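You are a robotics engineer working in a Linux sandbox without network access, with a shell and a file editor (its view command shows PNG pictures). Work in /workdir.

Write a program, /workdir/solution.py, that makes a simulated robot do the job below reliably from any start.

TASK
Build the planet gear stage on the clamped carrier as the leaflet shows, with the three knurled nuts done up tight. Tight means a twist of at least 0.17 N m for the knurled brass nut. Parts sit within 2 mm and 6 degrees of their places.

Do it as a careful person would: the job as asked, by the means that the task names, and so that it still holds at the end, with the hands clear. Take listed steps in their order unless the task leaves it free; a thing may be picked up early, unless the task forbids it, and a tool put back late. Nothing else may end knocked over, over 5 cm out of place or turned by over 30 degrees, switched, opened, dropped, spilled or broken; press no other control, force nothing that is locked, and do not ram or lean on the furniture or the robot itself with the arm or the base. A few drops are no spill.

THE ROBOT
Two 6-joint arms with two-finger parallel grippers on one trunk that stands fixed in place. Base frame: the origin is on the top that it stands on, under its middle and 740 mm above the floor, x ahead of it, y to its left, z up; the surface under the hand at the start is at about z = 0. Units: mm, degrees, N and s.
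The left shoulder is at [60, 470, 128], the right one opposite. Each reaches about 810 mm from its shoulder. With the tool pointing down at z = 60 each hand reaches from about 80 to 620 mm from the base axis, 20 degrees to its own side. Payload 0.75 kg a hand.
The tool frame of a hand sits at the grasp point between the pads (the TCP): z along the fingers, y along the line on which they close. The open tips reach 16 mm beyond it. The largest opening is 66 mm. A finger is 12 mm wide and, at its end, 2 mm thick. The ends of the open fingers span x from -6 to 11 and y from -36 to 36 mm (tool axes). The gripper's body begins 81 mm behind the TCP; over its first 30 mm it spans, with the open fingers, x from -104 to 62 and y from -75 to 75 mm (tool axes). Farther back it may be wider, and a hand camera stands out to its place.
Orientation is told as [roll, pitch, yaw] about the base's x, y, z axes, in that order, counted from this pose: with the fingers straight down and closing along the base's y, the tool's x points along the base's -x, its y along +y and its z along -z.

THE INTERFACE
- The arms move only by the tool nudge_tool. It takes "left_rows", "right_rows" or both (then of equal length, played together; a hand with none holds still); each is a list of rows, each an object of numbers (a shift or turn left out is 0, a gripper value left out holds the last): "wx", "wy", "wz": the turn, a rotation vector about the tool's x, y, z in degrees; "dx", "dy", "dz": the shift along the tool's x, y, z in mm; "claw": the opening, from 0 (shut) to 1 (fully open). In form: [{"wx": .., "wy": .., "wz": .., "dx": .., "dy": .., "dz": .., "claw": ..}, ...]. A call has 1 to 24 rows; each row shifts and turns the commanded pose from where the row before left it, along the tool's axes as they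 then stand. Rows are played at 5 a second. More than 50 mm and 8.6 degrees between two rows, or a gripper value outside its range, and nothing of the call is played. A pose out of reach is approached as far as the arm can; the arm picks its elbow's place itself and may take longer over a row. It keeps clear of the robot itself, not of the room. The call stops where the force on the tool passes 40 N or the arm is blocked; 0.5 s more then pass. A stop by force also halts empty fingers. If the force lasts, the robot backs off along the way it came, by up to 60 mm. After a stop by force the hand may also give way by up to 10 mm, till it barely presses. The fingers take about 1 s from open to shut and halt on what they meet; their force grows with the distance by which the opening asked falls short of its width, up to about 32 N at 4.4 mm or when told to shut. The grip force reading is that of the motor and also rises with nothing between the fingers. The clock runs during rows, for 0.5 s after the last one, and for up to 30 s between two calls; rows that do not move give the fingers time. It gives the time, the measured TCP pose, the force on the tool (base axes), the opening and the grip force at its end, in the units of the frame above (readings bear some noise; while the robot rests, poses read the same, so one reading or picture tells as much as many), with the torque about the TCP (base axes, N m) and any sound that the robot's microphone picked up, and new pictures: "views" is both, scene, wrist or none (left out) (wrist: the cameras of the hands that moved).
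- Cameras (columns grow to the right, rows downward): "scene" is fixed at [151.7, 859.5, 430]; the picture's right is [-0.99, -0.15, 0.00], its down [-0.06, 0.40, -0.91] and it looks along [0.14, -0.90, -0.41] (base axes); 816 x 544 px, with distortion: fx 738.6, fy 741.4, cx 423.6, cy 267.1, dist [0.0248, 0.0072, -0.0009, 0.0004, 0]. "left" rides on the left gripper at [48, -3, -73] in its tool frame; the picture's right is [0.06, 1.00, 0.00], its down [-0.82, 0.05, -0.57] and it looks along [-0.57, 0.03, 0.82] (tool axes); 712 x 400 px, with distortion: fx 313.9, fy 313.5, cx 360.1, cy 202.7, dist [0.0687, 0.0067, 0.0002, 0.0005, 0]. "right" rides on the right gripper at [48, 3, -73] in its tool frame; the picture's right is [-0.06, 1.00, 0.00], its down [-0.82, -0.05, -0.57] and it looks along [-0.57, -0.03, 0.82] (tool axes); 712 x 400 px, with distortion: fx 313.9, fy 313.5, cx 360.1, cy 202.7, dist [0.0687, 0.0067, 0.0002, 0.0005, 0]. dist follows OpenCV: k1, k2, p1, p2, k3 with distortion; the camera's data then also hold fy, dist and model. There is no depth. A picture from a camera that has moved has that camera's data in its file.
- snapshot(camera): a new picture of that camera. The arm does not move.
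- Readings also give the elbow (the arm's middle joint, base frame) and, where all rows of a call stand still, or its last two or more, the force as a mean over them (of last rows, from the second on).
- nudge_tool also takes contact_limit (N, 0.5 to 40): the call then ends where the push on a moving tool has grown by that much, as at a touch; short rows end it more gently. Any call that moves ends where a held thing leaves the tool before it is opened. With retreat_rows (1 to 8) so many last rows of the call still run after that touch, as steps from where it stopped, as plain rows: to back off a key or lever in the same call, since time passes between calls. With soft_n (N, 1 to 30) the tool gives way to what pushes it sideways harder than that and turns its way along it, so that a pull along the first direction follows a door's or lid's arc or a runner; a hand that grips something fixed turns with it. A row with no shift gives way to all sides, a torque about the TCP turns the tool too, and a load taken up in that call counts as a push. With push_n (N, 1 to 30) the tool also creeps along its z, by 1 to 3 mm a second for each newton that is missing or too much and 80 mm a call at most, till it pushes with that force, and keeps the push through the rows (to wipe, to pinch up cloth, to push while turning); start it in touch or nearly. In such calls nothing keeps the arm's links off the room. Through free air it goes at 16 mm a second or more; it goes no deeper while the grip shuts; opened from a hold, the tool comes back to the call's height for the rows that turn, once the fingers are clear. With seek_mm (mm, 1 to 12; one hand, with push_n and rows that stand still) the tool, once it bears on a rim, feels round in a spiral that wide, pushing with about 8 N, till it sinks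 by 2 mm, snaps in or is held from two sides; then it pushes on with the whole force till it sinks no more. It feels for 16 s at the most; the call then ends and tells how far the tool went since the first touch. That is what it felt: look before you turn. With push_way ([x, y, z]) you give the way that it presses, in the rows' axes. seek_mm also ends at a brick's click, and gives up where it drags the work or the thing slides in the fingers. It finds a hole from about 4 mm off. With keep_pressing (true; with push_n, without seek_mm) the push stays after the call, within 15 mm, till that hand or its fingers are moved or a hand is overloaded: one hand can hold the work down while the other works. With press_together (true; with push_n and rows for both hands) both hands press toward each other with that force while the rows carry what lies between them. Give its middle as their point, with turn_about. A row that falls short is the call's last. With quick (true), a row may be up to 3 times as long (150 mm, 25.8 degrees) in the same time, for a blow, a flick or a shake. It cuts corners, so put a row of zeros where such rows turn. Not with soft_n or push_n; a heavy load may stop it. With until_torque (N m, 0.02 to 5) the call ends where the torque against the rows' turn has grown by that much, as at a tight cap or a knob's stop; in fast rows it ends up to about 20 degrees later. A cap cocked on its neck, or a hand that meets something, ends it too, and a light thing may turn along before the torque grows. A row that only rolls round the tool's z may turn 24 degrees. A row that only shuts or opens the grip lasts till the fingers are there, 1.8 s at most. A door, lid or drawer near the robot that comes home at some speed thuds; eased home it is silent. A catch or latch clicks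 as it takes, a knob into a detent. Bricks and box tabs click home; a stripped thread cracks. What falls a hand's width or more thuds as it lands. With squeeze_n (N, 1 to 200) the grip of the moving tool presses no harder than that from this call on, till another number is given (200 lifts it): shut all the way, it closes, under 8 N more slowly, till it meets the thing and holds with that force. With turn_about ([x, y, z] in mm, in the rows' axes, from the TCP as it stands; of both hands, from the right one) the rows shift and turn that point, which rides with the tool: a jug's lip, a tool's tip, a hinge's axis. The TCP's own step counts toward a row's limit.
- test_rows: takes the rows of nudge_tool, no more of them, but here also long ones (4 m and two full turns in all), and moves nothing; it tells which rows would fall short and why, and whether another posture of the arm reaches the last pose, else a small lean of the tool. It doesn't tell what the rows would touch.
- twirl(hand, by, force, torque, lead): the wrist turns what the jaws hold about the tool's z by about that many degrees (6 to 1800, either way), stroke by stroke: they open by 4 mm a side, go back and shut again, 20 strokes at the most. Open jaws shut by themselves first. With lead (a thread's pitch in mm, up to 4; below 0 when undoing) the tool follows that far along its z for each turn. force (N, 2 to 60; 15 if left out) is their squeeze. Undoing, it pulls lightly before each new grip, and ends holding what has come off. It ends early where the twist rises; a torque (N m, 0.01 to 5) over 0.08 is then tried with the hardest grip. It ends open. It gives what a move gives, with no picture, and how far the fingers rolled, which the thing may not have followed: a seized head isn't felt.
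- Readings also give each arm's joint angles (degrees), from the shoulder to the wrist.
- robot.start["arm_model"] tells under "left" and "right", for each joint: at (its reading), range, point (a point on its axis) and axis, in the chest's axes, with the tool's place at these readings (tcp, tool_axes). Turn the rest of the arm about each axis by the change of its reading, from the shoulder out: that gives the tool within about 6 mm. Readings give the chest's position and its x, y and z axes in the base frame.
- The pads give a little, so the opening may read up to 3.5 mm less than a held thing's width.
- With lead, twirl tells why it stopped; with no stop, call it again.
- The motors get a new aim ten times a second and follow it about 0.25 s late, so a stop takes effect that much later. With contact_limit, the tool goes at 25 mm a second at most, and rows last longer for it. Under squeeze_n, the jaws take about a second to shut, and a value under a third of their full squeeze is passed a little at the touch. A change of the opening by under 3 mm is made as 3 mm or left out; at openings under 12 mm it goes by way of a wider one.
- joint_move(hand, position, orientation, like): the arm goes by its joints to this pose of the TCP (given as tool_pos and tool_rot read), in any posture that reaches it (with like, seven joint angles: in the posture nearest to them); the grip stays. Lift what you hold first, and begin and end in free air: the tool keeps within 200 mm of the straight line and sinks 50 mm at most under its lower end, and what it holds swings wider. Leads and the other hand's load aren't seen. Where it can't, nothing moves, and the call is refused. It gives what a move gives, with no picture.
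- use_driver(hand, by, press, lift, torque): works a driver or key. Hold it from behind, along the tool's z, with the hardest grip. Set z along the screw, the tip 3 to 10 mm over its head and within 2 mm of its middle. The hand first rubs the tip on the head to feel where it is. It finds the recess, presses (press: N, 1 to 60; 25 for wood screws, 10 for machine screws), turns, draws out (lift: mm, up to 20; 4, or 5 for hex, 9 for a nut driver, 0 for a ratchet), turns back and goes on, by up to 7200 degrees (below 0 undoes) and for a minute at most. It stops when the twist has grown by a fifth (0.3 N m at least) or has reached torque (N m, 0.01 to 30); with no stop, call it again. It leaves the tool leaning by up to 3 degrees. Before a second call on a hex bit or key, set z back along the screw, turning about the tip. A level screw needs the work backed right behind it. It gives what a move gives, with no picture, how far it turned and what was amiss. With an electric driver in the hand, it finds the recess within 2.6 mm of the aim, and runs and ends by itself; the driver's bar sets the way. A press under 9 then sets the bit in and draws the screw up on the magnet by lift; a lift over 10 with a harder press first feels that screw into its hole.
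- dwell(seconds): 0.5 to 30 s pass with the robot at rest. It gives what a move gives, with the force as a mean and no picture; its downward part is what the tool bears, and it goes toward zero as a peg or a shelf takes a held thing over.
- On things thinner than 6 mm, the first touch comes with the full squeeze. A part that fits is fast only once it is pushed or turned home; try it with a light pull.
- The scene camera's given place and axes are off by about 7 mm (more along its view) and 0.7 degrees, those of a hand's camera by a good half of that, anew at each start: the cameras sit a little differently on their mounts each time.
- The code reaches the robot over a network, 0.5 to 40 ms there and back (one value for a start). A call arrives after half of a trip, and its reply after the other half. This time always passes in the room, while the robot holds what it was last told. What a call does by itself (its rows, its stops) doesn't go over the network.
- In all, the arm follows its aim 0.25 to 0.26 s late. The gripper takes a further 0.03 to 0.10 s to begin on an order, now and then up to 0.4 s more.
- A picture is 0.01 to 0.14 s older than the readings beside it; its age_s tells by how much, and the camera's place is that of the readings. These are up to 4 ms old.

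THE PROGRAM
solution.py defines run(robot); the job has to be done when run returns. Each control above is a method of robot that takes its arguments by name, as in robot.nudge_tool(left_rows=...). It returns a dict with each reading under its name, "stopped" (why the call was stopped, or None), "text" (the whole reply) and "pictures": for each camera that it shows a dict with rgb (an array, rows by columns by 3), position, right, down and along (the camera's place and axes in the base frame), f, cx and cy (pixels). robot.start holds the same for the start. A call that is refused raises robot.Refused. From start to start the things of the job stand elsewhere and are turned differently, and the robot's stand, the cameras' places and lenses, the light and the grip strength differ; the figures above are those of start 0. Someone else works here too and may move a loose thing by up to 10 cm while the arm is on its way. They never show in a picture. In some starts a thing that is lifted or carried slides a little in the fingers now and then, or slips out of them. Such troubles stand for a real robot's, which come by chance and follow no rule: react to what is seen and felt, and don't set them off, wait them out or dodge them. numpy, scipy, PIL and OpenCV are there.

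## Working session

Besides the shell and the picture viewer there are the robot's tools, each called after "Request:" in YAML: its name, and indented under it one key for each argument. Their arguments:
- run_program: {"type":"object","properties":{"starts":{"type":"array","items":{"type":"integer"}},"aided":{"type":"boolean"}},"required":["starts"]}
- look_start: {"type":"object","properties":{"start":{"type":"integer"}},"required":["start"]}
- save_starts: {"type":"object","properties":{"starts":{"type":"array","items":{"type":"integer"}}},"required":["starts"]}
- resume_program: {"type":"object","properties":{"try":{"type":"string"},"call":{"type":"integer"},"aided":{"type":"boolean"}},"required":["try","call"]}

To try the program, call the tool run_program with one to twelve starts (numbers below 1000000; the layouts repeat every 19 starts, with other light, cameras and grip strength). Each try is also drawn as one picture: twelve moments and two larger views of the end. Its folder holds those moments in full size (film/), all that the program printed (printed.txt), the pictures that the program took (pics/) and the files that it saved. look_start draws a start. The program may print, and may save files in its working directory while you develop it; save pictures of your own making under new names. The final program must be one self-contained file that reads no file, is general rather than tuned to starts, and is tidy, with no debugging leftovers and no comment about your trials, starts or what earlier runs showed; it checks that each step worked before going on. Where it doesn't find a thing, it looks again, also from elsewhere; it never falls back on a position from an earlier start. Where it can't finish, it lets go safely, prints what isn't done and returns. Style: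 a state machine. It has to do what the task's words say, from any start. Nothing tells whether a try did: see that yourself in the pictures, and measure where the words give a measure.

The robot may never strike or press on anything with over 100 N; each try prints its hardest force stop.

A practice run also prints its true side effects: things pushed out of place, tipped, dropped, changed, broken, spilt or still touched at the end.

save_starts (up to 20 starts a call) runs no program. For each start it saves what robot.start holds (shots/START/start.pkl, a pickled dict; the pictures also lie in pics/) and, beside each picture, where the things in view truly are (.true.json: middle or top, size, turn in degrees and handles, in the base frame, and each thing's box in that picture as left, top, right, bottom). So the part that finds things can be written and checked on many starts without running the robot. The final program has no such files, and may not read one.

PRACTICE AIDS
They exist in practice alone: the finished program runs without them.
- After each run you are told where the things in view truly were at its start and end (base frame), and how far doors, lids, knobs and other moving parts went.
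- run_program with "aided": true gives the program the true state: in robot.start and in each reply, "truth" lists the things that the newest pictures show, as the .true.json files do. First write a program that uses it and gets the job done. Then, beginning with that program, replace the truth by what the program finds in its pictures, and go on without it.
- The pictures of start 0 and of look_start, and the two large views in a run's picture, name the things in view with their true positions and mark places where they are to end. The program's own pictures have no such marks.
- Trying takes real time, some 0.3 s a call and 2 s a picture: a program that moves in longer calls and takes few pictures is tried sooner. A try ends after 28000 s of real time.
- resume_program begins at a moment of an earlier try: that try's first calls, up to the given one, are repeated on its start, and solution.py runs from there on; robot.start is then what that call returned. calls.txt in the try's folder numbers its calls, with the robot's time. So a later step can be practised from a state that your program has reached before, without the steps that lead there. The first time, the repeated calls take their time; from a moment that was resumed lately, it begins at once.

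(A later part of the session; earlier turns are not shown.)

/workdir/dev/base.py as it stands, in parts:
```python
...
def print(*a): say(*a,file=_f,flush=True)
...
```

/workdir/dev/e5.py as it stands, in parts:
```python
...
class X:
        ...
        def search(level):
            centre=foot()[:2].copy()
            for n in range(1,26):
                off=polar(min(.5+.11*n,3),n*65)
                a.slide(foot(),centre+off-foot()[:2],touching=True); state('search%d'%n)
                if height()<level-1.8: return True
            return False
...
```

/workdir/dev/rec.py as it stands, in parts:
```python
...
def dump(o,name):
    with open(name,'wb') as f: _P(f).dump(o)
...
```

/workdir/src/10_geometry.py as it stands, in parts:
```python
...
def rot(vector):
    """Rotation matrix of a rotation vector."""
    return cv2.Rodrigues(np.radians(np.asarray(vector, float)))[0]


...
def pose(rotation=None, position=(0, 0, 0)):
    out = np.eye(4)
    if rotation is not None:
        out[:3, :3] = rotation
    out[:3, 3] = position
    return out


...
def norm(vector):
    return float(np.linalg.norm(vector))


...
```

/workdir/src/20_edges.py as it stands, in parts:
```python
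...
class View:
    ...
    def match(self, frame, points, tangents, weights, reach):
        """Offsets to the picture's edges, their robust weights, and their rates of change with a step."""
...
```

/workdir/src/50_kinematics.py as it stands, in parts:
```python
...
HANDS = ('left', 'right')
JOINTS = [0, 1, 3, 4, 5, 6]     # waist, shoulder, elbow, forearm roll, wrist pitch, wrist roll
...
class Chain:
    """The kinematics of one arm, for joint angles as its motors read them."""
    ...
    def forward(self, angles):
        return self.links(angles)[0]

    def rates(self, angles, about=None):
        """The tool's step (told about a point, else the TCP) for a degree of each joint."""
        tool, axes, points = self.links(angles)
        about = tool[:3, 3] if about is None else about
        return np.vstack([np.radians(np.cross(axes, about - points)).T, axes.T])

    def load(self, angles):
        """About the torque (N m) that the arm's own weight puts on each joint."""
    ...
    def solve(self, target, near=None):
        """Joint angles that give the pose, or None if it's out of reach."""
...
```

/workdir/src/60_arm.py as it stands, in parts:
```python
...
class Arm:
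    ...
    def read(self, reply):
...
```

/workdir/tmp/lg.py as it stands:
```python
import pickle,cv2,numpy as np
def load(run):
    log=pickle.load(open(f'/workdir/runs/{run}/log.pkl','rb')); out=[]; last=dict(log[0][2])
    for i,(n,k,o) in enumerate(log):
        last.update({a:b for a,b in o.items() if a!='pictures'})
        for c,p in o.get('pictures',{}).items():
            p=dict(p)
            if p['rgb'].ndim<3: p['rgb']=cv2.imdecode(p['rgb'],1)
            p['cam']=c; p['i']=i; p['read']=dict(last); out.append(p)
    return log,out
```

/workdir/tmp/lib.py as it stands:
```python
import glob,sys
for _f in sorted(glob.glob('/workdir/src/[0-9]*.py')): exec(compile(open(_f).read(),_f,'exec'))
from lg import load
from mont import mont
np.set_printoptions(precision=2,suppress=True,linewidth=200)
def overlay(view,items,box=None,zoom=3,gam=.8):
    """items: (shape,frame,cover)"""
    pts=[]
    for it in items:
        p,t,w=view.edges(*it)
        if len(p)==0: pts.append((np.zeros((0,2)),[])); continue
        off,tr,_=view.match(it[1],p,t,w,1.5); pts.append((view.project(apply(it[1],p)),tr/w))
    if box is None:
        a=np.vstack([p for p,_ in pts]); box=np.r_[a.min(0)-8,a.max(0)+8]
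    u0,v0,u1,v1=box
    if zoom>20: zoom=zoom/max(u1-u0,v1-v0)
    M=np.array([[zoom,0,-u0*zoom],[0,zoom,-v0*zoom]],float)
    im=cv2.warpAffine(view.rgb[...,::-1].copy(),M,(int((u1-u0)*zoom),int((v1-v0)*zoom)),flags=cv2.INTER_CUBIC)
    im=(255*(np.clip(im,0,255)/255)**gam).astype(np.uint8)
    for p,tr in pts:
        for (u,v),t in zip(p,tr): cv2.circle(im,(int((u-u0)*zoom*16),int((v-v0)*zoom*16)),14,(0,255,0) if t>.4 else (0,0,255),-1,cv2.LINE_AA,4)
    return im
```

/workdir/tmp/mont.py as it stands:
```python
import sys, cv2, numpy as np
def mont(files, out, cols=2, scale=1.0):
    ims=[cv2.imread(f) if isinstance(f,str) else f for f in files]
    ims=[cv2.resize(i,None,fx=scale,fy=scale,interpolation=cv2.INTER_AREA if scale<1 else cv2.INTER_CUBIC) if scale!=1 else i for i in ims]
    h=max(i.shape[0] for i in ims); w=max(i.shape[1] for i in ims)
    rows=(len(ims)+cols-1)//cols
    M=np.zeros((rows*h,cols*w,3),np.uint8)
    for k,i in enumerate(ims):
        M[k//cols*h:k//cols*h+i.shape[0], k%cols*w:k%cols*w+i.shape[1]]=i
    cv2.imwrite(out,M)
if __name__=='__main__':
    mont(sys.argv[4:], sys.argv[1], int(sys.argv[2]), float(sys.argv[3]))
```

Request:
run_program:
  starts: [0,4,6,9]
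  aided: true

```text
start 0: the program ran to its end; ended at 529 s after 354 calls; force stops 0; side effects: pg plate is still touched; picture: runs/008_start0/film.png
truly, at the start (base frame, mm): planet pin middle [326.0, 76.0, 20.0], turned 144.0 degrees; flanged bronze bush middle [471.0, -118.0, 10.0], turned -74.0 degrees; planet gear middle [508.0, 168.0, 8.0], turned -12.0 degrees; planet pin middle [408.0, 383.0, 20.0], turned 68.0 degrees; flanged bronze bush middle [238.0, -109.0, 10.0], turned 102.0 degrees; planet gear middle [187.0, 3.0, 8.0], turned 71.0 degrees; planet pin middle [234.0, 11.0, 20.0], turned 42.0 degrees; flanged bronze bush middle [184.0, 338.0, 10.0], turned -130.0 degrees; planet gear middle [289.0, 178.0, 8.0], turned 31.0 degrees; toothed ring gear middle [138.0, -270.0, 9.0], turned -43.0 degrees; sun gear shaft middle [397.0, -341.0, 27.0], turned -100.0 degrees; carrier top plate middle [494.0, 61.0, 9.0], turned -73.0 degrees; sun shaft bearing middle [284.0, -204.0, 4.0], turned 136.0 degrees; knurled brass nut middle [380.0, -460.0, 11.0], turned 154.0 degrees; knurled brass nut middle [298.0, -384.0, 11.0], turned -7.0 degrees; knurled brass nut middle [462.0, -353.0, 11.0], turned -166.0 degrees
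truly, at the end (base frame, mm): flanged bronze bush middle [362.0, -25.0, 34.0], turned -29.0 degrees; planet gear middle [321.0, -49.0, 34.0], turned -14.0 degrees; planet pin middle [321.0, -1.0, 32.0], turned -57.0 degrees; planet gear middle [363.0, -25.0, 34.0], turned 79.0 degrees; planet pin middle [362.0, -25.0, 32.0], turned 56.0 degrees; flanged bronze bush middle [321.0, -1.0, 34.0], turned 149.0 degrees; planet gear middle [321.0, -1.0, 34.0], turned -41.0 degrees; toothed ring gear middle [205.0, -126.0, 9.0], turned -21.0 degrees; sun gear shaft middle [334.0, -24.0, 42.0], turned -70.0 degrees; carrier top plate middle [330.0, -22.0, 73.0], turned -116.0 degrees; sun shaft bearing middle [284.0, -204.0, 4.0], turned 136.0 degrees; knurled brass nut middle [380.0, -460.0, 11.0], turned 154.0 degrees; knurled brass nut middle [298.0, -384.0, 11.0], turned -7.0 degrees; knurled brass nut middle [462.0, -353.0, 11.0], turned -166.0 degrees; leaflet middle [668.0, 46.0, 133.0], turned -89.0 degrees; masking tape middle [655.0, -495.0, 13.0], turned -80.0 degrees
918.0719685554504

start 4: the program ran to its end; ended at 411 s after 339 calls; force stops 0; side effects: pg pin is still touched; picture: runs/008_start4/film.png
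truly, at the start (base frame, mm): planet pin middle [199.0, 372.0, 20.0], turned -86.0 degrees; flanged bronze bush middle [460.0, 276.0, 10.0], turned -70.0 degrees; planet gear middle [316.0, 136.0, 8.0], turned -87.0 degrees; planet pin middle [420.0, 7.0, 20.0], turned 86.0 degrees; flanged bronze bush middle [309.0, 196.0, 10.0], turned -126.0 degrees; planet gear middle [477.0, 60.0, 8.0], turned -76.0 degrees; planet pin middle [525.0, 171.0, 20.0], turned -136.0 degrees; flanged bronze bush middle [339.0, 255.0, 10.0], turned -24.0 degrees; planet gear middle [252.0, 330.0, 8.0], turned 16.0 degrees; toothed ring gear middle [283.0, -202.0, 9.0], turned -91.0 degrees; sun gear shaft middle [421.0, -162.0, 27.0], turned 124.0 degrees; carrier top plate middle [223.0, -434.0, 9.0], turned 96.0 degrees; sun shaft bearing middle [568.0, -325.0, 4.0], turned 23.0 degrees; knurled brass nut middle [233.0, -288.0, 11.0], turned 126.0 degrees; knurled brass nut middle [494.0, -41.0, 11.0], turned -103.0 degrees; knurled brass nut middle [338.0, -308.0, 11.0], turned 20.0 degrees
truly, at the end (base frame, mm): planet pin middle [339.0, 8.0, 29.0], turned -59.0 degrees; flanged bronze bush middle [318.0, 2.0, 38.0], turned -40.0 degrees; planet gear middle [316.0, 136.0, 8.0], turned -87.0 degrees; planet pin middle [362.0, -25.0, 31.0], turned 56.0 degrees; flanged bronze bush middle [362.0, -24.0, 34.0], turned -163.0 degrees; planet gear middle [475.0, 61.0, 8.0], turned -77.0 degrees; planet pin middle [321.0, -48.0, 32.0], turned -147.0 degrees; flanged bronze bush middle [321.0, -48.0, 34.0], turned -33.0 degrees; planet gear middle [252.0, 330.0, 8.0], turned 16.0 degrees; toothed ring gear middle [283.0, -202.0, 9.0], turned -91.0 degrees; sun gear shaft middle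 [421.0, -162.0, 27.0], turned 124.0 degrees; sun shaft bearing middle [568.0, -325.0, 4.0], turned 23.0 degrees; knurled brass nut middle [233.0, -288.0, 11.0], turned 126.0 degrees; knurled brass nut middle [494.0, -41.0, 11.0], turned -103.0 degrees; knurled brass nut middle [338.0, -308.0, 11.0], turned 20.0 degrees; leaflet middle [636.0, -68.0, 133.0], turned -92.0 degrees
678.7467496395111

start 6: the program ran to its end; ended at 213 s after 154 calls; force stops 0; side effects: pg bush is still touched; picture: runs/008_start6/film.png
truly, at the start (base frame, mm): planet pin middle [357.0, 212.0, 20.0], turned -75.0 degrees; flanged bronze bush middle [415.0, 363.0, 10.0], turned 124.0 degrees; planet gear middle [227.0, 321.0, 8.0], turned 170.0 degrees; planet pin middle [496.0, 163.0, 20.0], turned 143.0 degrees; flanged bronze bush middle [169.0, 32.0, 10.0], turned 14.0 degrees; planet gear middle [430.0, 91.0, 8.0], turned 18.0 degrees; planet pin middle [438.0, -16.0, 20.0], turned -45.0 degrees; flanged bronze bush middle [260.0, 148.0, 10.0], turned -22.0 degrees; planet gear middle [479.0, 262.0, 8.0], turned -49.0 degrees; toothed ring gear middle [127.0, -115.0, 9.0], turned -46.0 degrees; sun gear shaft middle [385.0, -215.0, 27.0], turned -107.0 degrees; carrier top plate middle [421.0, -477.0, 9.0], turned 105.0 degrees; sun shaft bearing middle [444.0, -139.0, 4.0], turned 10.0 degrees; knurled brass nut middle [569.0, -349.0, 11.0], turned -133.0 degrees; knurled brass nut middle [313.0, -159.0, 11.0], turned 131.0 degrees; knurled brass nut middle [229.0, 35.0, 11.0], turned -178.0 degrees
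truly, at the end (base frame, mm): planet pin middle [321.0, -1.0, 32.0], turned -160.0 degrees; flanged bronze bush middle [415.0, 363.0, 10.0], turned 124.0 degrees; planet gear middle [227.0, 321.0, 8.0], turned 170.0 degrees; planet pin middle [322.0, -48.0, 32.0], turned 140.0 degrees; flanged bronze bush middle [363.0, -28.0, 60.0], turned 62.0 degrees; planet gear middle [430.0, 91.0, 8.0], turned 18.0 degrees; planet pin middle [362.0, -24.0, 31.0], turned -20.0 degrees; flanged bronze bush middle [260.0, 148.0, 10.0], turned -22.0 degrees; planet gear middle [479.0, 262.0, 8.0], turned -49.0 degrees; toothed ring gear middle [127.0, -115.0, 9.0], turned -46.0 degrees; sun gear shaft middle [385.0, -215.0, 27.0], turned -107.0 degrees; carrier top plate middle [421.0, -477.0, 9.0], turned 105.0 degrees; sun shaft bearing middle [444.0, -139.0, 4.0], turned 10.0 degrees; knurled brass nut middle [569.0, -349.0, 11.0], turned -133.0 degrees; knurled brass nut middle [313.0, -159.0, 11.0], turned 131.0 degrees; knurled brass nut middle [229.0, 35.0, 11.0], turned -178.0 degrees
338.57216143608093

start 9: the program ran to its end; ended at 504 s after 344 calls; force stops 0; side effects: pg plate is still touched; picture: runs/008_start9/film.png
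truly, at the start (base frame, mm): planet pin middle [175.0, 272.0, 20.0], turned 177.0 degrees; flanged bronze bush middle [481.0, -125.0, 10.0], turned 157.0 degrees; planet gear middle [519.0, 225.0, 8.0], turned 88.0 degrees; planet pin middle [221.0, 20.0, 20.0], turned 126.0 degrees; flanged bronze bush middle [460.0, 60.0, 10.0], turned 115.0 degrees; planet gear middle [222.0, 272.0, 8.0], turned 162.0 degrees; planet pin middle [431.0, 99.0, 20.0], turned 115.0 degrees; flanged bronze bush middle [323.0, 324.0, 10.0], turned -70.0 degrees; planet gear middle [307.0, 273.0, 8.0], turned 79.0 degrees; toothed ring gear middle [243.0, -255.0, 9.0], turned 157.0 degrees; sun gear shaft middle [280.0, -374.0, 27.0], turned 110.0 degrees; carrier top plate middle [374.0, -194.0, 9.0], turned -79.0 degrees; sun shaft bearing middle [204.0, -40.0, 4.0], turned 78.0 degrees; knurled brass nut middle [423.0, -441.0, 11.0], turned 157.0 degrees; knurled brass nut middle [103.0, -186.0, 11.0], turned -20.0 degrees; knurled brass nut middle [430.0, -335.0, 11.0], turned -12.0 degrees
truly, at the end (base frame, mm): planet pin middle [322.0, -2.0, 32.0], turned 101.0 degrees; flanged bronze bush middle [362.0, -25.0, 34.0], turned -156.0 degrees; planet gear middle [361.0, -25.0, 34.0], turned 56.0 degrees; planet pin middle [362.0, -25.0, 32.0], turned 123.0 degrees; flanged bronze bush middle [322.0, -48.0, 34.0], turned 120.0 degrees; planet gear middle [321.0, -48.0, 34.0], turned 170.0 degrees; planet pin middle [322.0, -48.0, 32.0], turned 124.0 degrees; flanged bronze bush middle [322.0, -2.0, 34.0], turned -165.0 degrees; planet gear middle [322.0, -2.0, 34.0], turned -12.0 degrees; toothed ring gear middle [333.0, -24.0, 33.0], turned 161.0 degrees; carrier top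 plate middle [330.0, -27.0, 73.0], turned -119.0 degrees; sun shaft bearing middle [204.0, -40.0, 4.0], turned 78.0 degrees; knurled brass nut middle [423.0, -441.0, 11.0], turned 157.0 degrees; knurled brass nut middle [103.0, -186.0, 11.0], turned -20.0 degrees; knurled brass nut middle [430.0, -335.0, 11.0], turned -12.0 degrees; leaflet middle [639.0, -43.0, 133.0], turned -82.0 degrees
885.3488457202911
```

```bash
cd /workdir; cat > tmp/brief.py <<'E'
import sys,re
# compact view of an e5 trace: brief.py run from to
L=open(f'/workdir/runs/{sys.argv[1]}/out.txt').read().split('\n'); a,b=int(sys.argv[2]),int(sys.argv[3]); pat=sys.argv[4] if len(sys.argv)>4 else '.'
n=0
for l in L:
    m=re.match(r'(\d+) \d+s (.*)',l)
    if m: n=int(m[1]); l=m[1]+' '+m[2]
    if a<=n<=b and re.search(pat,l): print(re.sub(r'\[ ','[',re.sub(r' +',' ',l)).replace('np.int64','').replace('.0,',',').replace('.0]',']')[:230])
E
for s in 0 4 6 9; do echo == $s; python tmp/brief.py 008_start$s 0 999 'PLACED|NOT IN' | cut -c1-110; done
```

```text
== 0
25 PLACED pin 0.75 [0.1 0. -0.9 -0.1 -0.1 0. ] ([362, -25, 32], [12, 51], 0, 60.0)
53 PLACED pin 0.77 [0.1 -0.1 -0.6 0.2 0.1 -0. ] ([322, -2, 32], [12, 51], 0, -51.0)
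81 PLACED pin 0.69 [0. 0. -0.1 0.1 0.2 0. ] ([322, -48, 32], [12, 51], 0, 155.0)
105 PLACED bush 0.54 [-0. -0.6 2.3 -0.1 0.4 -0. ] ([362, -25, 34], [24, 43], 0, -29.0)
127 PLACED bush 0.56 [0.4 0.1 -1.1 0.1 -0.6 -0. ] ([322, -1, 34], [24, 43], 0, 151.0)
152 PLACED bush 0.55 [-0.5 0.2 2. -0.7 -0.2 -0. ] ([322, -48, 34], [24, 43], 0, 31.0)
172 PLACED planet 0.89 [-0.1 -0.2 -1.3 0.4 -0.1 0. ] ([362, -25, 34], [26, 42], 0, 79.0)
218 PLACED planet 0.90 [-0.2 0.2 0. -0.3 -0.3 -0. ] ([321, -1, 34], [26, 42], 0, -42.0)
242 PLACED planet 0.95 [-0.1 -0.1 -0.6 0.3 0. 0. ] ([321, -49, 34], [26, 42], 0, -20.0)
258 PLACED ring 0.63 [-4.1 -0.9 -6.3 -1. -0.7 0. ] None
283 PLACED sun 0.64 [0.5 0.1 1.5 0.1 0. 0. ] ([335, -25, 41], [14, 68], 0, -70.0)
354 NOT IN
 if height()>slot.entry-2.5: trace('NOT IN'); s.mark('fail'); raise Blocked('not in')
== 4
24 PLACED pin 0.79 [-0.1 -0.1 -0.9 0.1 0.2 0. ] ([362, -25, 32], [12, 51], 0, 62.0)
92 PLACED pin 0.32 [-0.1 0.1 -0.5 0.1 -0.2 0. ] ([331, -1, 37], [17, 56], 39, -62.0)
116 PLACED pin 0.56 [0. -0.1 -0.7 0.1 0.4 0. ] ([322, -48, 32], [12, 51], 0, -146.0)
167 PLACED bush 0.55 [0. 0.2 -0.7 0.5 -0.2 0. ] ([362, -25, 34], [24, 43], 0, -158.0)
235 PLACED bush 0.24 [0.1 -0.2 0.9 0.6 -0.4 -0. ] ([318, 2, 38], [22, 54], 38, -40.0)
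264 PLACED bush 0.52 [-0.7 0.7 1.5 -0.2 0.8 0. ] ([321, -48, 34], [24, 43], 0, -33.0)
339 NOT IN
 if height()>slot.entry-2.5: trace('NOT IN'); s.mark('fail'); raise Blocked('not in')
== 6
26 PLACED pin 0.67 [-0.1 0.1 -0.6 -0.4 -0.3 0. ] ([362, -25, 32], [12, 51], 0, -21.0)
61 PLACED pin 0.77 [-0. -0.1 -0.2 0.3 0.1 -0. ] ([321, -1, 32], [12, 51], 0, -160.0)
83 PLACED pin 0.60 [0.1 -0.1 -0.9 0.3 0.3 0. ] ([322, -48, 32], [12, 51], 0, 140.0)
154 NOT IN
 if height()>slot.entry-2.5: trace('NOT IN'); s.mark('fail'); raise Blocked('not in')
== 9
24 PLACED pin 0.54 [-0.3 -0.1 -0.7 0.1 0. 0. ] ([362, -25, 32], [12, 51], 0, 131.0)
42 PLACED pin 0.81 [0.1 -0. -0.5 -0. -0. 0. ] ([322, -1, 32], [12, 51], 0, 109.0)
64 PLACED pin 0.72 [0.1 0.1 -1.1 0.4 0.1 -0. ] ([322, -48, 32], [12, 51], 0, 121.0)
85 PLACED bush 0.55 [0. -0.2 0.7 0.3 -0.5 0. ] ([362, -25, 34], [24, 43], 0, -160.0)
136 PLACED bush 0.62 [0.2 0. 2. -0.2 0.6 -0. ] ([322, -2, 34], [24, 43], 0, -168.0)
156 PLACED bush 0.54 [-0.7 0.5 1.6 -0.4 0.4 -0. ] ([321, -48, 34], [24, 43], 0, 120.0)
182 PLACED planet 0.93 [-0.3 -0.1 -0.8 0. 0.1 0. ] ([362, -25, 34], [26, 42], 0, 42.0)
204 PLACED planet 0.86 [-0.1 0.3 -0. -0.3 -0.2 -0. ] ([321, -1, 34], [26, 42], 0, -8.0)
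227 PLACED planet 0.93 [0.1 -0.2 -0.9 0.4 0.2 0. ] ([321, -48, 34], [26, 42], 0, 171.0)
248 PLACED ring 0.64 [-0.9 0.5 -1.6 0.5 -0.5 -0. ] ([333, -24, 33], [24, 42], 0, 161.0)
272 PLACED sun 0.16 [1.6 -2. -4.1 5.5 4.3 -0. ] None
344 NOT IN
 if height()>slot.entry-2.5: trace('NOT IN'); s.mark('fail'); raise Blocked('not in')
```

```bash
cd /workdir; python tmp/brief.py 008_start6 84 112 | sed 's/F \[[^]]*\]//' | cut -c1-190; echo; python tmp/brief.py 008_start4 33 60 | sed 's/F \[[^]]*\]//'| cut -c1-190
```

```text
84 CHECKPOINT done 84
84 PLAN bush 2.30 left ((60), (220), -8, 5.824861572064077, 5.824861572064079)
85 part 0.71 [170.8 32.2 0.3] tilt 0.2 est [170.8 32.2 0.5]
86 part 0.78 [171.3 31.4 -0.3] tilt 0.4 est [171.3 31.4 0.3]
87 part 0.75 [171.6 31.2 -0.2] tilt 0.3 est [171.5 31.2 0.2]
87 grasp err [0.2 0.1 0.8]
88 closed 13.60 33.20 [-0.2 -3.5 5.3]
89 held 0.62 n122 [1.5 0.1 -1.5 -0.2 1.4 0.1] 13.60
89 CHECKPOINT lift 89
90 car 0.66 n483 held 0.75 n121 [0.1 -0. -0. 0.1 0.1 -0. ] ERR [-0.8 -2. -5.4 0.2 0.7 -0.1]  ([362, -28, 99], [90, 109], 1, 61.0)
91 car 0.67 n563 held 0.66 n121 [0. -0. -0.1 0. -0. -0. ] ERR [1.7 -0.4 -0. -0.3 -0.1 -0.3]  ([364, -26, 76], [66, 86], 2, 61.0)
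92 car 0.65 n573 held 0.63 n121 [-0.1 0.1 0.1 -0.1 -0.3 0.1] ERR [1. 0.6 6.4 -0.5 -0.2 0.3]  ([363, -25, 67], [57, 77], 2, 61.0)
92 miss [0.6 1.3] 1.39
93 car 0.66 n570 held 0.61 n121 [0. -0. -0. 0.1 0.1 -0.1] ERR [-0.8 -0.1 6.3 -0.5 0.1 0.4]  ([362, -26, 66], [57, 76], 2, 61.0)
93 miss [-1.3 0.5] 1.37
94 car 0.65 n561 held 0.66 n121 [0.1 -0.1 -0.1 0.2 0.2 -0.1] ERR [-0.3 -0.4 7. -0.5 0.1 0.5]  ([362, -26, 67], [57, 77], 2, 61.0)
94 miss [-0.8 0.3] 0.80
95 car 0.65 n569 held 0.66 n122 [0. -0. -0. 0.1 0. -0.1] ERR [-0.6 0.3 7.3 -0.3 0.3 0.6]  ([362, -26, 67], [57, 77], 2, 61.0)
95 miss [-1.1 1. ] 1.49
96 car 0.67 n564 held 0.70 n122 [0. -0. -0.1 0.1 0. -0.1] ERR [0.4 -0.9 8.1 -0.7 0.1 0.7]  ([363, -27, 68], [58, 78], 2, 61.0)
96 miss [-0.1 -0.1] 0.16
97 sink h 0.7 xy [1.3 -2.5]  slack 1.49 ([51, 71], 2)
98 sink2 h 0.8 xy [1. -1.3]  slack 1.44 ([51, 71], 2)
99 car 0.63 n558 held 0.65 n122 [-0.1 -0. 0.1 0. -0.1 -0. ] ERR [1.1 -1.5 0.6 -0.4 0.3 0.7]  ([364, -27, 61], [51, 71], 2, 61.0)
100 search1 h 0.6 xy [1.5 -1.2]  slack 1.44 ([51, 71], 2)
101 search2 h 0.6 xy [1.4 -1.2]  slack 1.44 ([51, 71], 2)
102 search3 h 0.6 xy [1.3 -1.3]  slack 1.44 ([51, 71], 2)
103 search4 h 0.6 xy [2.1 -2.3]  slack 1.34 ([51, 71], 2)
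104 search5 h 0.5 xy [2.4 -2.7]  slack 1.24 ([51, 71], 2)
105 search6 h 0.4 xy [1.8 -1.9]  slack 1.24 ([51, 71], 2)
106 search7 h 0.3 xy [1.8 -1.7]  slack 1.24 ([51, 70], 2)
107 search8 h 0.3 xy [1.5 -1.7]  slack 1.24 ([51, 70], 2)
108 search9 h 0.3 xy [1.1 -1.1]  slack 1.34 ([51, 70], 2)
109 search10 h 0.6 xy [2.8 -3.6]  slack 1.34 ([51, 71], 2)
110 search11 h 0.4 xy [2.7 -2.8]  slack 1.34 ([51, 71], 2)
111 search12 h 0.3 xy [2.6 -2.6]  slack 1.34 ([51, 71], 2)
112 search13 h 0.3 xy [1.3 -0.7]  slack 1.34 ([51, 70], 1)

33 car 0.63 n467 held 0.59 n59 [-0. -0.1 0.1 0. 0.1 0. ] ERR [0.2 -0. 5.7 0.1 -0.2 0.1]  ([322, -1, 49], [29, 69], 0, -40.0)
33 miss [-0.3 0.9] 0.96
34 car 0.65 n454 held 0.59 n60 [-0. -0. 0.1 0. 0. 0. ] ERR [-0.4 1. 6.4 0.2 -0.1 -0.5]  ([321, 0, 50], [30, 69], 0, -41.0)
34 miss [-1. 2.] 2.20
35 car 0.62 n466 held 0.58 n59 [-0. 0. 0. -0.1 -0. -0. ] ERR [1.7 -2.1 7. -0.5 -0.6 -0.5]  ([323, -3, 50], [31, 70], 1, -41.0)
35 miss [1.1 -1. ] 1.49
36 car 0.63 n450 held 0.59 n60 [0. -0.1 0. 0.1 0.1 0. ] ERR [-0.2 1.2 7.3 -0.1 -0.3 -0.4]  ([321, 0, 51], [31, 70], 0, -41.0)
36 miss [-0.8 2.4] 2.54
37 car 0.64 n466 held 0.60 n59 [-0.2 0. 0.1 0. -0.2 -0. ] ERR [2.4 -2.8 10.5 -1. -0.9 -0.5]  ([323, -4, 54], [35, 74], 1, -41.0)
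37 miss [1.5 -1.3] 1.96
38 car 0.65 n433 held 0.66 n59 [-0.1 -0. -0. 0.1 -0.1 0. ] ERR [-2.2 -0.9 6.2 -0. 0.2 -0.3]  ([319, -2, 50], [30, 69], 1, -41.0)
38 miss [-2.8 0. ] 2.76
39 sink h -0.1 xy [-2.8 -0.8]  slack 1.36 ([24, 63], 1)
40 sink2 h -0.1 xy [-2.6 -1.1]  slack 1.45 ([24, 63], 1)
41 car 0.64 n411 held 0.50 n59 [0.1 0. 0. -0. 0.2 -0. ] ERR [-2.9 -1. -0.2 0.3 0.7 -0.2]  ([319, -2, 43], [24, 63], 1, -41.0)
42 search1 h -0.2 xy [-2.7 -1.2]  slack 1.45 ([24, 63], 1)
43 search2 h -0.2 xy [-2.7 -1.2]  slack 1.35 ([24, 63], 1)
44 search3 h -0.2 xy [-2.7 -1.2]  slack 1.35 ([24, 63], 1)
45 search4 h -0.2 xy [-1.7 -4.1]  slack 1.35 ([24, 63], 1)
46 search5 h -0.3 xy [-1.9 -3.6]  slack 1.35 ([24, 63], 1)
47 search6 h -0.3 xy [-2. -3.4]  slack 1.35 ([24, 63], 1)
48 search7 h -0.3 xy [-2. -3.1]  slack 1.35 ([24, 63], 1)
49 search8 h -0.4 xy [-2.1 -3.1]  slack 1.35 ([24, 63], 1)
50 search9 h -0.4 xy [-2.5 -2.4]  slack 1.25 ([24, 63], 1)
51 search10 h -0.4 xy [-2.6 -2.4]  slack 1.25 ([24, 63], 1)
52 search11 h -0.4 xy [-2.7 -2.5]  slack 1.25 ([24, 63], 1)
53 search12 h -0.5 xy [-2.6 -2.4]  slack 1.25 ([24, 63], 1)
54 search13 h -0.4 xy [-2.7 -2.3]  slack 1.25 ([24, 63], 1)
55 search14 h -0.4 xy [-3.1 -2. ]  slack 1.25 ([24, 63], 1)
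56 search15 h -0.3 xy [-2.4 -4.7]  slack 1.25 ([24, 63], 1)
57 search16 h -0.4 xy [-2.1 -5.1]  slack 1.25 ([24, 63], 1)
58 search17 h -0.4 xy [-2.3 -4.9]  slack 1.25 ([24, 63], 1)
59 search18 h -0.6 xy [-3.9 -1.6]  slack 1.25 ([24, 63], 2)
60 search19 h -0.6 xy [-4. -1.4]  slack 1.15 ([24, 63], 2)
```

```bash
cd /workdir/tmp; cat > st.py <<'E'
exec(open('lib.py').read())
import pickle
np.set_printoptions(precision=2,suppress=True,linewidth=220)
def show(run,a,b):
    log=pickle.load(open(f'/workdir/runs/{run}/log.pkl','rb')); ch={h:Chain(log[0][2],h) for h in HANDS}; last={}
    for i,(n,k,o) in enumerate(log):
        for h in HANDS:
            if h+'_joint angles' not in o: continue
            q=np.array(o[h+'_joint angles'])[JOINTS]
            if h+'_rows' in k and a<=i<=b:
                T=ch[h].forward(last[h]); path=[]
                for r in k[h+'_rows']:
                    T=T@pose(rot([r.get(x,0) for x in('wx','wy','wz')]),[r.get(x,0) for x in('dx','dy','dz')]); path.append(ch[h].solve(T,last[h])-last[h])
                print(i,len(path),'dc',path[-1],'dq',q-last[h],'F',o[h+'_wrist_force'],'t',o['t'])
            last[h]=q
if __name__=='__main__':
    import sys; show(sys.argv[1],int(sys.argv[2]),int(sys.argv[3]))
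E
python st.py 007_start0 6 12; python st.py 008_start4 33 47; python - <<'E'
import pickle
log=pickle.load(open('/workdir/runs/008_start4/log.pkl','rb')); print(log[34][2]['text'][:1500])
E
```

```text
6 7 dc [-0.09  2.25  4.85  0.74 -7.5  -0.9 ] dq [-0.2  2.2  4.6  0.7 -7.6 -0.7] F [-0.1, 0.4, 4.5] t 14.8
7 5 dc [ 0.25  1.2   1.38 -0.75 -2.18  0.78] dq [ 0.   1.3  1.3 -0.5 -2.1  0.6] F [0.5, 0.2, 3.4] t 16.3
8 4 dc [0. 0. 0. 0. 0. 0.] dq [0. 0. 0. 0. 0. 0.] F [0.4, 0.5, 3.9] t 17.7
9 5 dc [-0.    1.08  0.01 -0.    0.    0.  ] dq [ 0.   0.5  0.4 -0.2 -0.5  0.1] F [-3.5, -4.7, 9.1] t 19.2
10 4 dc [0. 0. 0. 0. 0. 0.] dq [0.  0.  0.  0.  0.1 0. ] F [-2.8, -4.6, 8.7] t 20.6
11 3 dc [-0.    0.02 -0.   -0.    0.    0.  ] dq [ 0.   0.1 -0.2  0.   0.2  0. ] F [-3.7, -5.5, 9.7] t 21.8
12 4 dc [0. 0. 0. 0. 0. 0.] dq [0. 0. 0. 0. 0. 0.] F [-3.4, -4.6, 10.1] t 23.1
33 3 dc [ 0.1  -2.92  2.77 -0.58 -2.37 -0.52] dq [ 0.2 -1.   2.5 -0.5 -2.1 -0.1] F [10.2, -17.3, -0.4] t 65.2
34 5 dc [ 0.    0.   -0.   -0.   -0.22  0.  ] dq [ 0.  -0.2  0.2  0.   0.1 -0.5] F [1.5, -4.2, -2.6] t 66.9
35 5 dc [ 0.    0.   -0.    0.   -0.52 -0.  ] dq [ 0.   0.   0.   0.  -0.8  0. ] F [6.7, -10.2, -1.8] t 68.5
36 5 dc [ 0.16 -0.    0.    0.    0.33 -0.  ] dq [ 0.  -0.4  0.6  0.   0.3  0. ] F [0.2, -0.1, -3.5] t 70.3
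37 5 dc [ 0.05 -0.    0.    0.   -0.6  -0.  ] dq [-0.1  0.  -0.6  0.  -0.4 -0.1] F [1.5, -3.3, -2.5] t 72.0
38 4 dc [-0.    1.85 -0.73  0.71  1.4   0.39] dq [ 0.1  0.8 -0.6  0.6  1.3  0.2] F [-6.7, 15.4, -2.2] t 73.6
39 5 dc [-0.    1.12  0.04 -0.01 -0.02  0.  ] dq [ 0.   0.7 -0.1  0.1 -0.1  0.1] F [-2.1, 1.6, 5.7] t 75.3
40 3 dc [-0.    0.09  0.   -0.   -0.    0.  ] dq [0. 0. 0. 0. 0. 0.] F [-0.4, 3.9, 5.3] t 76.5
42 1 dc [-0.21  0.   -0.    0.   -0.01 -0.  ] dq [ 0.   0.   0.   0.  -0.1  0. ] F [0.8, -2.2, 6.8] t 77.4
43 1 dc [-0.   -0.    0.   -0.    0.02  0.  ] dq [ 0.   0.1 -0.2  0.1  0.2  0.1] F [-7.7, 12.7, 1.5] t 78.1
44 1 dc [ 0.4  -0.    0.01 -0.    0.08  0.  ] dq [ 0.1  0.   0.  -0.2  0.   0.2] F [-4.9, 8.7, 2.5] t 78.8
45 1 dc [ 0.08  0.    0.   -0.   -0.82  0.  ] dq [ 0.   0.   0.   0.  -0.7 -0.2] F [1.4, -1.0, 6.4] t 79.5
46 1 dc [-0.43  0.   -0.01  0.    0.59 -0.  ] dq [0.  0.  0.  0.  0.2 0. ] F [-3.7, 7.2, 3.5] t 80.3
47 1 dc [-0.07 -0.   -0.    0.    0.28 -0.  ] dq [0.  0.  0.  0.  0.  0.2] F [0.1, 1.0, 3.6] t 81.0
t: 66.9
left_tool_pos: [323.1, -1.3, 72.1]
left_tool_rot: [0.6, -1.4, 6.2]
left_wrist_force: [1.5, -4.2, -2.6]
left_wrist_torque: [0.15, 0.11, -0.02]
left_opening: 8.7
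left_grasp_force: 21.6
left_joint angles: [61.4, 41.3, 0.0, 56.8, -1.5, 81.9, 67.8]
left_elbow: [176.1, 257.0, 314.0]
right_tool_pos: [304.1, -418.7, 207.8]
right_tool_rot: [-1.3, 0.2, 19.5]
right_wrist_force: [-0.1, 0.7, 0.2]
right_wrist_torque: [0.0, -0.01, 0.01]
right_opening: 66.0
right_grasp_force: 0.1
right_joint angles: [13.0, -20.6, 0.0, 114.9, -1.4, 85.8, -6.5]
right_elbow: [11.9, -481.0, 430.0]
left joints allow a turn about the tool's z of: [240.0, -100.0]
chest position: [0.0, 0.0, 127.8]
chest axes: [[1.0, 0.0, 0.0], [0.0, 1.0, 0.0], [0.0, 0.0, 1.0]]
```

```bash
cd /workdir/tmp; cat > st2.py <<'E'
exec(open('lib.py').read())
np.set_printoptions(precision=2,suppress=True,linewidth=250)
for run,h in (('005_start10','left'),('005_start13','right')):
    log,_=load(run); ch=Chain(log[0][2],h)
    L=[]
    for n,k,o in log:
        if 'cq' in k:
            q=np.array(o[h+'_joint angles'])[JOINTS]; J=ch.rates(q); tau=J[:3].T@o[h+'_wrist_force']*57.3/1000+J[3:].T@o[h+'_wrist_torque']
            L.append((k['cq'],q,tau,len(k[h+'_rows'])))
    for j in (5,3,0):
        seg=L[j*23:(j+1)*23]; c0=L[0][0][j]
        print('test',j,seg[3][3]); print('  c  ',np.array([s[0][j]-c0 for s in seg]));print('  q  ',np.array([s[1][j]-c0 for s in seg])); print('  tau',np.array([-s[2][j] for s in seg]))
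        if j==5:
            for i in (1,2,4): print('  q%d '%i,np.array([s[1][i]-seg[0][1][i] for s in seg]))
            print('  tau2',np.array([-s[2][2] for s in seg]))
E
python st2.py
```

```text
test 5 1
  c   [ 0.2  0.4  0.6  0.8  1.   0.8  0.6  0.4  0.2  0.  -0.2 -0.4 -0.6 -0.8 -1.  -0.8 -0.6 -0.4 -0.2 -0.   0.2  0.4  0. ]
  q   [ 0.04  0.04  0.34  0.34  0.64  0.64  0.64  0.64  0.34  0.34  0.04 -0.36 -0.36 -0.76 -0.76 -0.76 -0.76 -0.56 -0.56 -0.56 -0.26  0.04  0.04]
  tau [ 0.03  0.02  0.02  0.04 -0.    0.01  0.02 -0.02 -0.   -0.   -0.    0.02 -0.01 -0.01 -0.01 -0.01 -0.02  0.02  0.05  0.01  0.02 -0.    0.02]
  q1  [0. 0. 0. 0. 0. 0. 0. 0. 0. 0. 0. 0. 0. 0. 0. 0. 0. 0. 0. 0. 0. 0. 0.]
  q2  [ 0.   0.   0.   0.   0.  -0.1 -0.1 -0.1 -0.1 -0.1 -0.1 -0.1 -0.1 -0.1 -0.1 -0.2 -0.2 -0.1 -0.1 -0.1 -0.1  0.   0. ]
  q4  [ 0.   0.   0.   0.   0.   0.   0.   0.   0.   0.   0.   0.   0.   0.   0.   0.   0.   0.   0.   0.   0.  -0.2 -0.2]
  tau2 [-1.85  1.09 -1.19 -1.15 -1.53 -1.16 -1.43 -1.45 -1.16 -1.05 -1.54  0.04 -0.43 -0.91 -0.76 -0.54 -1.54  2.49  1.96  2.2   2.44  2.32 -1.27]
test 3 1
  c   [ 0.2  0.4  0.6  0.8  1.   0.8  0.6  0.4  0.2 -0.  -0.2 -0.4 -0.6 -0.8 -1.  -0.8 -0.6 -0.4 -0.2 -0.   0.2  0.4 -0. ]
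  q   [-0.1 -0.1  0.3  0.8  0.8  0.8  0.6  0.6  0.3  0.3  0.1 -0.2 -0.4 -0.6 -0.8 -0.8 -0.8 -0.7 -0.3 -0.2 -0.2  0.2  0. ]
  tau [ 0.16  0.22  0.01  0.    0.31  0.08 -0.3  -0.18 -0.16 -0.07  0.02 -0.06 -0.23  0.   -0.11 -0.12  0.21  0.09 -0.01 -0.03 -0.05  0.2  -0.2 ]
test 0 1
  c   [ 0.   0.1  0.2  0.3  0.4  0.3  0.2  0.1  0.  -0.1 -0.2 -0.3 -0.4 -0.5 -0.6 -0.5 -0.4 -0.3 -0.2 -0.1  0.   0.1 -0.1]
  q   [ 0.1  0.1  0.1  0.1  0.1  0.1  0.1  0.1  0.1  0.1  0.  -0.2 -0.3 -0.4 -0.5 -0.5 -0.5 -0.5 -0.5 -0.4 -0.1 -0.1 -0.1]
  tau [-0.06 -0.11  0.21  0.04  0.08 -0.35 -0.    0.15 -0.11 -0.22  0.15  0.11 -0.27  0.09 -0.68 -0.05  0.16 -0.04  0.03  0.07  0.41  0.14  0.05]
test 5 1
  c   [ 0.2  0.4  0.6  0.8  1.   0.8  0.6  0.4  0.2  0.  -0.2 -0.4 -0.6 -0.8 -1.  -0.8 -0.6 -0.4 -0.2 -0.   0.2  0.4  0. ]
  q   [ 0.15  0.15  0.65  0.75  0.75  0.75  0.75  0.75  0.35  0.35  0.15  0.15 -0.05 -0.95 -0.95 -0.95 -0.95 -0.55 -0.45 -0.25 -0.25  0.25  0.25]
  tau [-0.05 -0.01 -0.04 -0.01  0.03 -0.02 -0.02 -0.04 -0.02  0.02 -0.04 -0.06 -0.04 -0.    0.02 -0.01 -0.   -0.02  0.    0.04  0.06  0.    0.01]
  q1  [ 0.   0.   0.   0.   0.  -0.1 -0.1 -0.1 -0.1 -0.1 -0.1 -0.1 -0.1 -0.1 -0.1 -0.1  0.   0.  -0.1 -0.1 -0.1 -0.1 -0.1]
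  q2  [0.  0.  0.  0.  0.  0.1 0.1 0.1 0.  0.  0.  0.  0.  0.  0.  0.  0.  0.  0.  0.  0.  0.  0. ]
  q4  [ 0.   0.  -0.3 -0.3 -0.3 -0.3 -0.3 -0.3  0.1  0.1  0.   0.  -0.2 -0.1 -0.1 -0.1 -0.1 -0.3 -0.3 -0.2 -0.2 -0.2 -0.1]
  tau2 [-0.32 -0.58  1.21  1.42  1.28  1.57  1.06  1.02 -3.1  -2.89 -0.53 -0.45  1.57 -0.81 -0.9  -0.91 -0.91  1.16  1.71 -0.9  -0.59 -0.31 -0.35]
test 3 1
  c   [ 0.2  0.4  0.6  0.8  1.   0.8  0.6  0.4  0.2 -0.  -0.2 -0.4 -0.6 -0.8 -1.  -0.8 -0.6 -0.4 -0.2 -0.   0.2  0.4 -0. ]
  q   [ 0.2  0.2  0.4  0.5  0.7  0.7  0.7  0.6  0.6  0.1  0.   0.   0.  -0.6 -0.8 -0.8 -0.7 -0.7 -0.7 -0.1 -0.1  0.1  0.2]
  tau [ 0.3   0.27  0.15  0.15  0.27  0.11  0.2  -0.07  0.05 -0.01 -0.05 -0.06 -0.06 -0.16 -0.08 -0.02  0.27  0.04  0.17  0.17 -0.04  0.01 -0.23]
test 0 1
  c   [ 0.   0.1  0.2  0.3  0.4  0.3  0.2  0.1  0.  -0.1 -0.2 -0.3 -0.4 -0.5 -0.6 -0.5 -0.4 -0.3 -0.2 -0.1  0.   0.1 -0.1]
  q   [-0.15 -0.05 -0.05 -0.05  0.15  0.15  0.15  0.15  0.05  0.05 -0.15 -0.15 -0.15 -0.25 -0.35 -0.35 -0.35 -0.35 -0.35 -0.25 -0.25 -0.25 -0.25]
  tau [ 0.22  0.26 -0.01  0.04  0.02 -0.17  0.07 -0.19 -0.09 -0.46  0.04 -0.17  0.25  0.29 -0.01 -0.26  0.25  0.04  0.08 -0.41  0.05  0.2   0.12]
```

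```bash
cd /workdir/tmp; cat > st3.py <<'E'
exec(open('lib.py').read())
import pickle
np.set_printoptions(precision=2,suppress=True,linewidth=220)
def track(run):
    log=pickle.load(open(f'/workdir/runs/{run}/log.pkl','rb')); ch={h:Chain(log[0][2],h) for h in HANDS}; out=[]
    C={h:np.array(log[0][2][h+'_joint angles'])[JOINTS] for h in HANDS}; Q=dict(C); T={h:ch[h].forward(C[h]) for h in HANDS}
    for i,(n,k,o) in enumerate(log):
        for h in HANDS:
            if h+'_rows' not in k: continue
            q=np.array(o[h+'_joint angles'])[JOINTS]; path=[C[h]]
            for r in k[h+'_rows']:
                T[h]=T[h]@pose(rot([r.get(x,0) for x in('wx','wy','wz')]),[r.get(x,0) for x in('dx','dy','dz')]); c=ch[h].solve(T[h],path[-1])
                if c is not None and abs(c-path[-1]).max()>1e-3: path.append(c)
            J=ch[h].rates(q); tau=-(J[:3].T@o[h+'_wrist_force']*57.3/1000+J[3:].T@o[h+'_wrist_torque'])
            out.append(dict(run=run,i=i,h=h,path=np.array(path),q=q,q0=Q[h],tau=tau,J=J,z=o[h+'_tool_pos'][2],load=ch[h].load(q),stop=o['stopped'] or any('out of reach' in x for x in o))); C[h]=path[-1]; Q[h]=q
    return out
if __name__=='__main__':
    D=[d for s in (0,4,6,9) for d in track(f'008_start{s}')]; pickle.dump(D,open('trk.pkl','wb')); print(len(D),sum(bool(d['stop']) for d in D))
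    for s in (0,4,6,9):
      for h in HANDS:
        E=[d for d in D if d['run']==f'008_start{s}' and d['h']==h and len(d['path'])>1 and d['z']>75]
        if len(E)<30: continue
        r=np.array([d['q']-d['path'][-1] for d in E]); last=np.array([d['path'][-1]-d['path'][-2] for d in E]); tot=np.array([d['path'][-1]-d['path'][0] for d in E])
        size=np.array([norm(d['J'][:3]@l) for d,l in zip(E,last)])
        print(s,h,len(E))
        for lo,hi in ((0,2),(2,5),(5,50)):
            m=(size>=lo)&(size<hi)
            if m.sum()>4: print('  last step',lo,hi,m.sum(),'sd',r[m].std(0),'corr el/pitch %.2f'%np.corrcoef(r[m][:,2],r[m][:,4])[0,1],'dir',np.array([np.polyfit(np.sign(tot[m][:,j])*(abs(tot[m][:,j])>.5),r[m][:,j],1)[0] for j in range(6)]))
E
python st3.py 2>&1 | grep -v Warn
```

```text
  lhs /= scale
1110 3
0 left 104
Traceback (most recent call last):
  File "/workdir/tmp/st3.py", line 28, in <module>
    if m.sum()>4: print('  last step',lo,hi,m.sum(),'sd',r[m].std(0),'corr el/pitch %.2f'%np.corrcoef(r[m][:,2],r[m][:,4])[0,1],'dir',np.array([np.polyfit(np.sign(tot[m][:,j])*(abs(tot[m][:,j])>.5),r[m][:,j],1)[0] for j in range(6)]))
                                                                                                                                                ~~~~~~~~~~^^^^^^^^^^^^^^^^^^^^^^^^^^^^^^^^^^^^^^^^^^^^^^^^^^^^^^^^
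numpy.linalg.LinAlgError: SVD did not converge in Linear Least Squares
 ** On entry to DLASCL parameter number  4 had an illegal value
 ** On entry to DLASCL parameter number  4 had an illegal value
 ** On entry to DLASCL parameter number  4 had an illegal value
 ** On entry to DLASCL parameter number  4 had an illegal value
 ** On entry to DLASCL parameter number  5 had an illegal value
 ** On entry to DLASCL parameter number  4 had an illegal value
```

```bash
cd /workdir/tmp; cat > st4.py <<'E'
import pickle,numpy as np
np.set_printoptions(precision=2,suppress=True,linewidth=220)
D=pickle.load(open('trk.pkl','rb')); print([(d['run'],d['i'],d['stop']) for d in D if d['stop']])
for s in (0,4,6,9):
  for h in ('left','right'):
    E=[d for d in D if d['run']==f'008_start{s}' and d['h']==h]
    k=next((i for i,d in enumerate(E) if d['stop']),len(E)); E=[d for d in E[:k] if len(d['path'])>1 and 65<d['z']<140 and d['q'][1]>15]
    if len(E)<30: continue
    r=np.array([d['q']-d['path'][-1] for d in E]); last=np.array([d['path'][-1]-d['path'][-2] for d in E]); tot=np.array([d['path'][-1]-d['path'][0] for d in E])
    size=np.array([np.linalg.norm(d['J'][:3]@l) for d,l in zip(E,last)])
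    print(s,h,len(E))
    for lo,hi in ((0,2),(2,4),(4,50)):
        m=(size>=lo)&(size<hi)
        if m.sum()>7:
            sg=np.sign(tot[m])*(abs(tot[m])>1); rc=r[m]-r[m].mean(0); sc=sg-sg.mean(0); b=(rc*sc).sum(0)/((sc*sc).sum(0)+1e-9)
            print('  step',lo,hi,m.sum(),'mean',r[m].mean(0),'dir',b,'sd',(rc-b*sc).std(0),'corr %.2f'%np.corrcoef(r[m][:,2],r[m][:,4])[0,1])
E
python st4.py
```

```text
[('008_start0', 250, 'stopped in row 7 (right hand): the held thing left the tool; the commanded pose is now the measured one'), ('008_start4', 273, 'stopped in row 5 (left hand): the held thing left the tool; the commanded pose is now the measured one'), ('008_start9', 257, 'stopped in row 6 (right hand): the held thing left the tool; the commanded pose is now the measured one')]
0 left 122
  step 0 2 25 mean [-0.32  0.55 -2.09  0.03  0.85 -0.37] dir [ 0.   -0.51  1.07  0.   -0.11  0.  ] sd [0.35 0.59 0.86 0.12 0.55 0.21] corr -0.74
  step 2 4 49 mean [-0.2   1.04 -1.86  0.02  0.9  -0.31] dir [-0.34 -0.72  0.59 -0.13  0.01  0.1 ] sd [0.31 0.84 0.92 0.09 0.51 0.2 ] corr -0.63
  step 4 50 48 mean [-0.31  1.16 -2.08  0.02  1.02 -0.35] dir [ 0.03 -1.02 -0.6  -0.2  -0.3  -0.29] sd [0.33 0.7  1.28 0.14 0.74 0.17] corr -0.86
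0 right 39
  step 2 4 18 mean [-0.02  0.19 -0.74 -0.25  0.56  0.06] dir [-0.41 -0.5  -0.13 -0.15  0.16 -0.27] sd [0.07 0.26 0.34 0.08 0.37 0.11] corr -0.83
  step 4 50 17 mean [ 0.05  0.68 -0.35 -0.37  0.25  0.18] dir [-0.06 -0.86 -0.28 -0.03 -0.11 -0.12] sd [0.07 0.31 0.46 0.2  0.3  0.16] corr -0.89
4 left 110
  step 0 2 29 mean [-0.1  -0.12 -0.37 -0.2   0.31 -0.03] dir [ 0.   -0.65 -0.54  0.   -0.38  0.  ] sd [0.2  0.48 0.34 0.13 0.3  0.12] corr -0.60
  step 2 4 46 mean [-0.17  0.62 -0.44 -0.17  0.37 -0.07] dir [ 0.   -1.26 -0.31  0.   -0.1  -0.16] sd [0.21 0.73 0.43 0.1  0.34 0.13] corr -0.45
  step 4 50 35 mean [-0.04  0.32 -0.33 -0.18  0.2   0.  ] dir [-0.02 -0.87 -0.55 -0.14 -0.17 -0.16] sd [0.18 0.55 0.77 0.22 0.51 0.15] corr -0.88
6 left 76
  step 0 2 18 mean [ 0.07 -0.36 -0.89 -0.14  0.15  0.16] dir [ 0.   -0.05  0.    0.   -0.61  0.  ] sd [0.26 0.13 0.27 0.1  0.37 0.05] corr -0.47
  step 2 4 22 mean [ 0.15  0.19 -0.84 -0.13  0.38  0.11] dir [ 0.   -1.93 -0.16  0.   -0.19 -0.02] sd [0.26 0.84 0.21 0.08 0.46 0.09] corr -0.12
  step 4 50 36 mean [ 0.1   0.12 -0.66 -0.17  0.3   0.13] dir [-0.02 -0.92 -0.32 -0.09 -0.15 -0.29] sd [0.22 0.58 0.53 0.2  0.36 0.14] corr -0.59
9 left 90
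  step 0 2 12 mean [ 0.05 -0.2  -0.31 -0.17  0.11  0.15] dir [ 0.   -0.79  0.03 -0.3   0.09  0.  ] sd [0.16 0.55 0.24 0.12 0.29 0.19] corr -0.63
  step 2 4 33 mean [-0.03  0.21 -0.39 -0.2   0.39  0.07] dir [ 0.   -1.17 -0.44 -0.12 -0.07  0.  ] sd [0.15 0.61 0.26 0.08 0.32 0.14] corr -0.42
  step 4 50 45 mean [ 0.11  0.12  0.04 -0.16  0.08  0.12] dir [-0.07 -0.78 -0.32 -0.04 -0.19 -0.15] sd [0.19 0.45 0.71 0.24 0.47 0.14] corr -0.79
```

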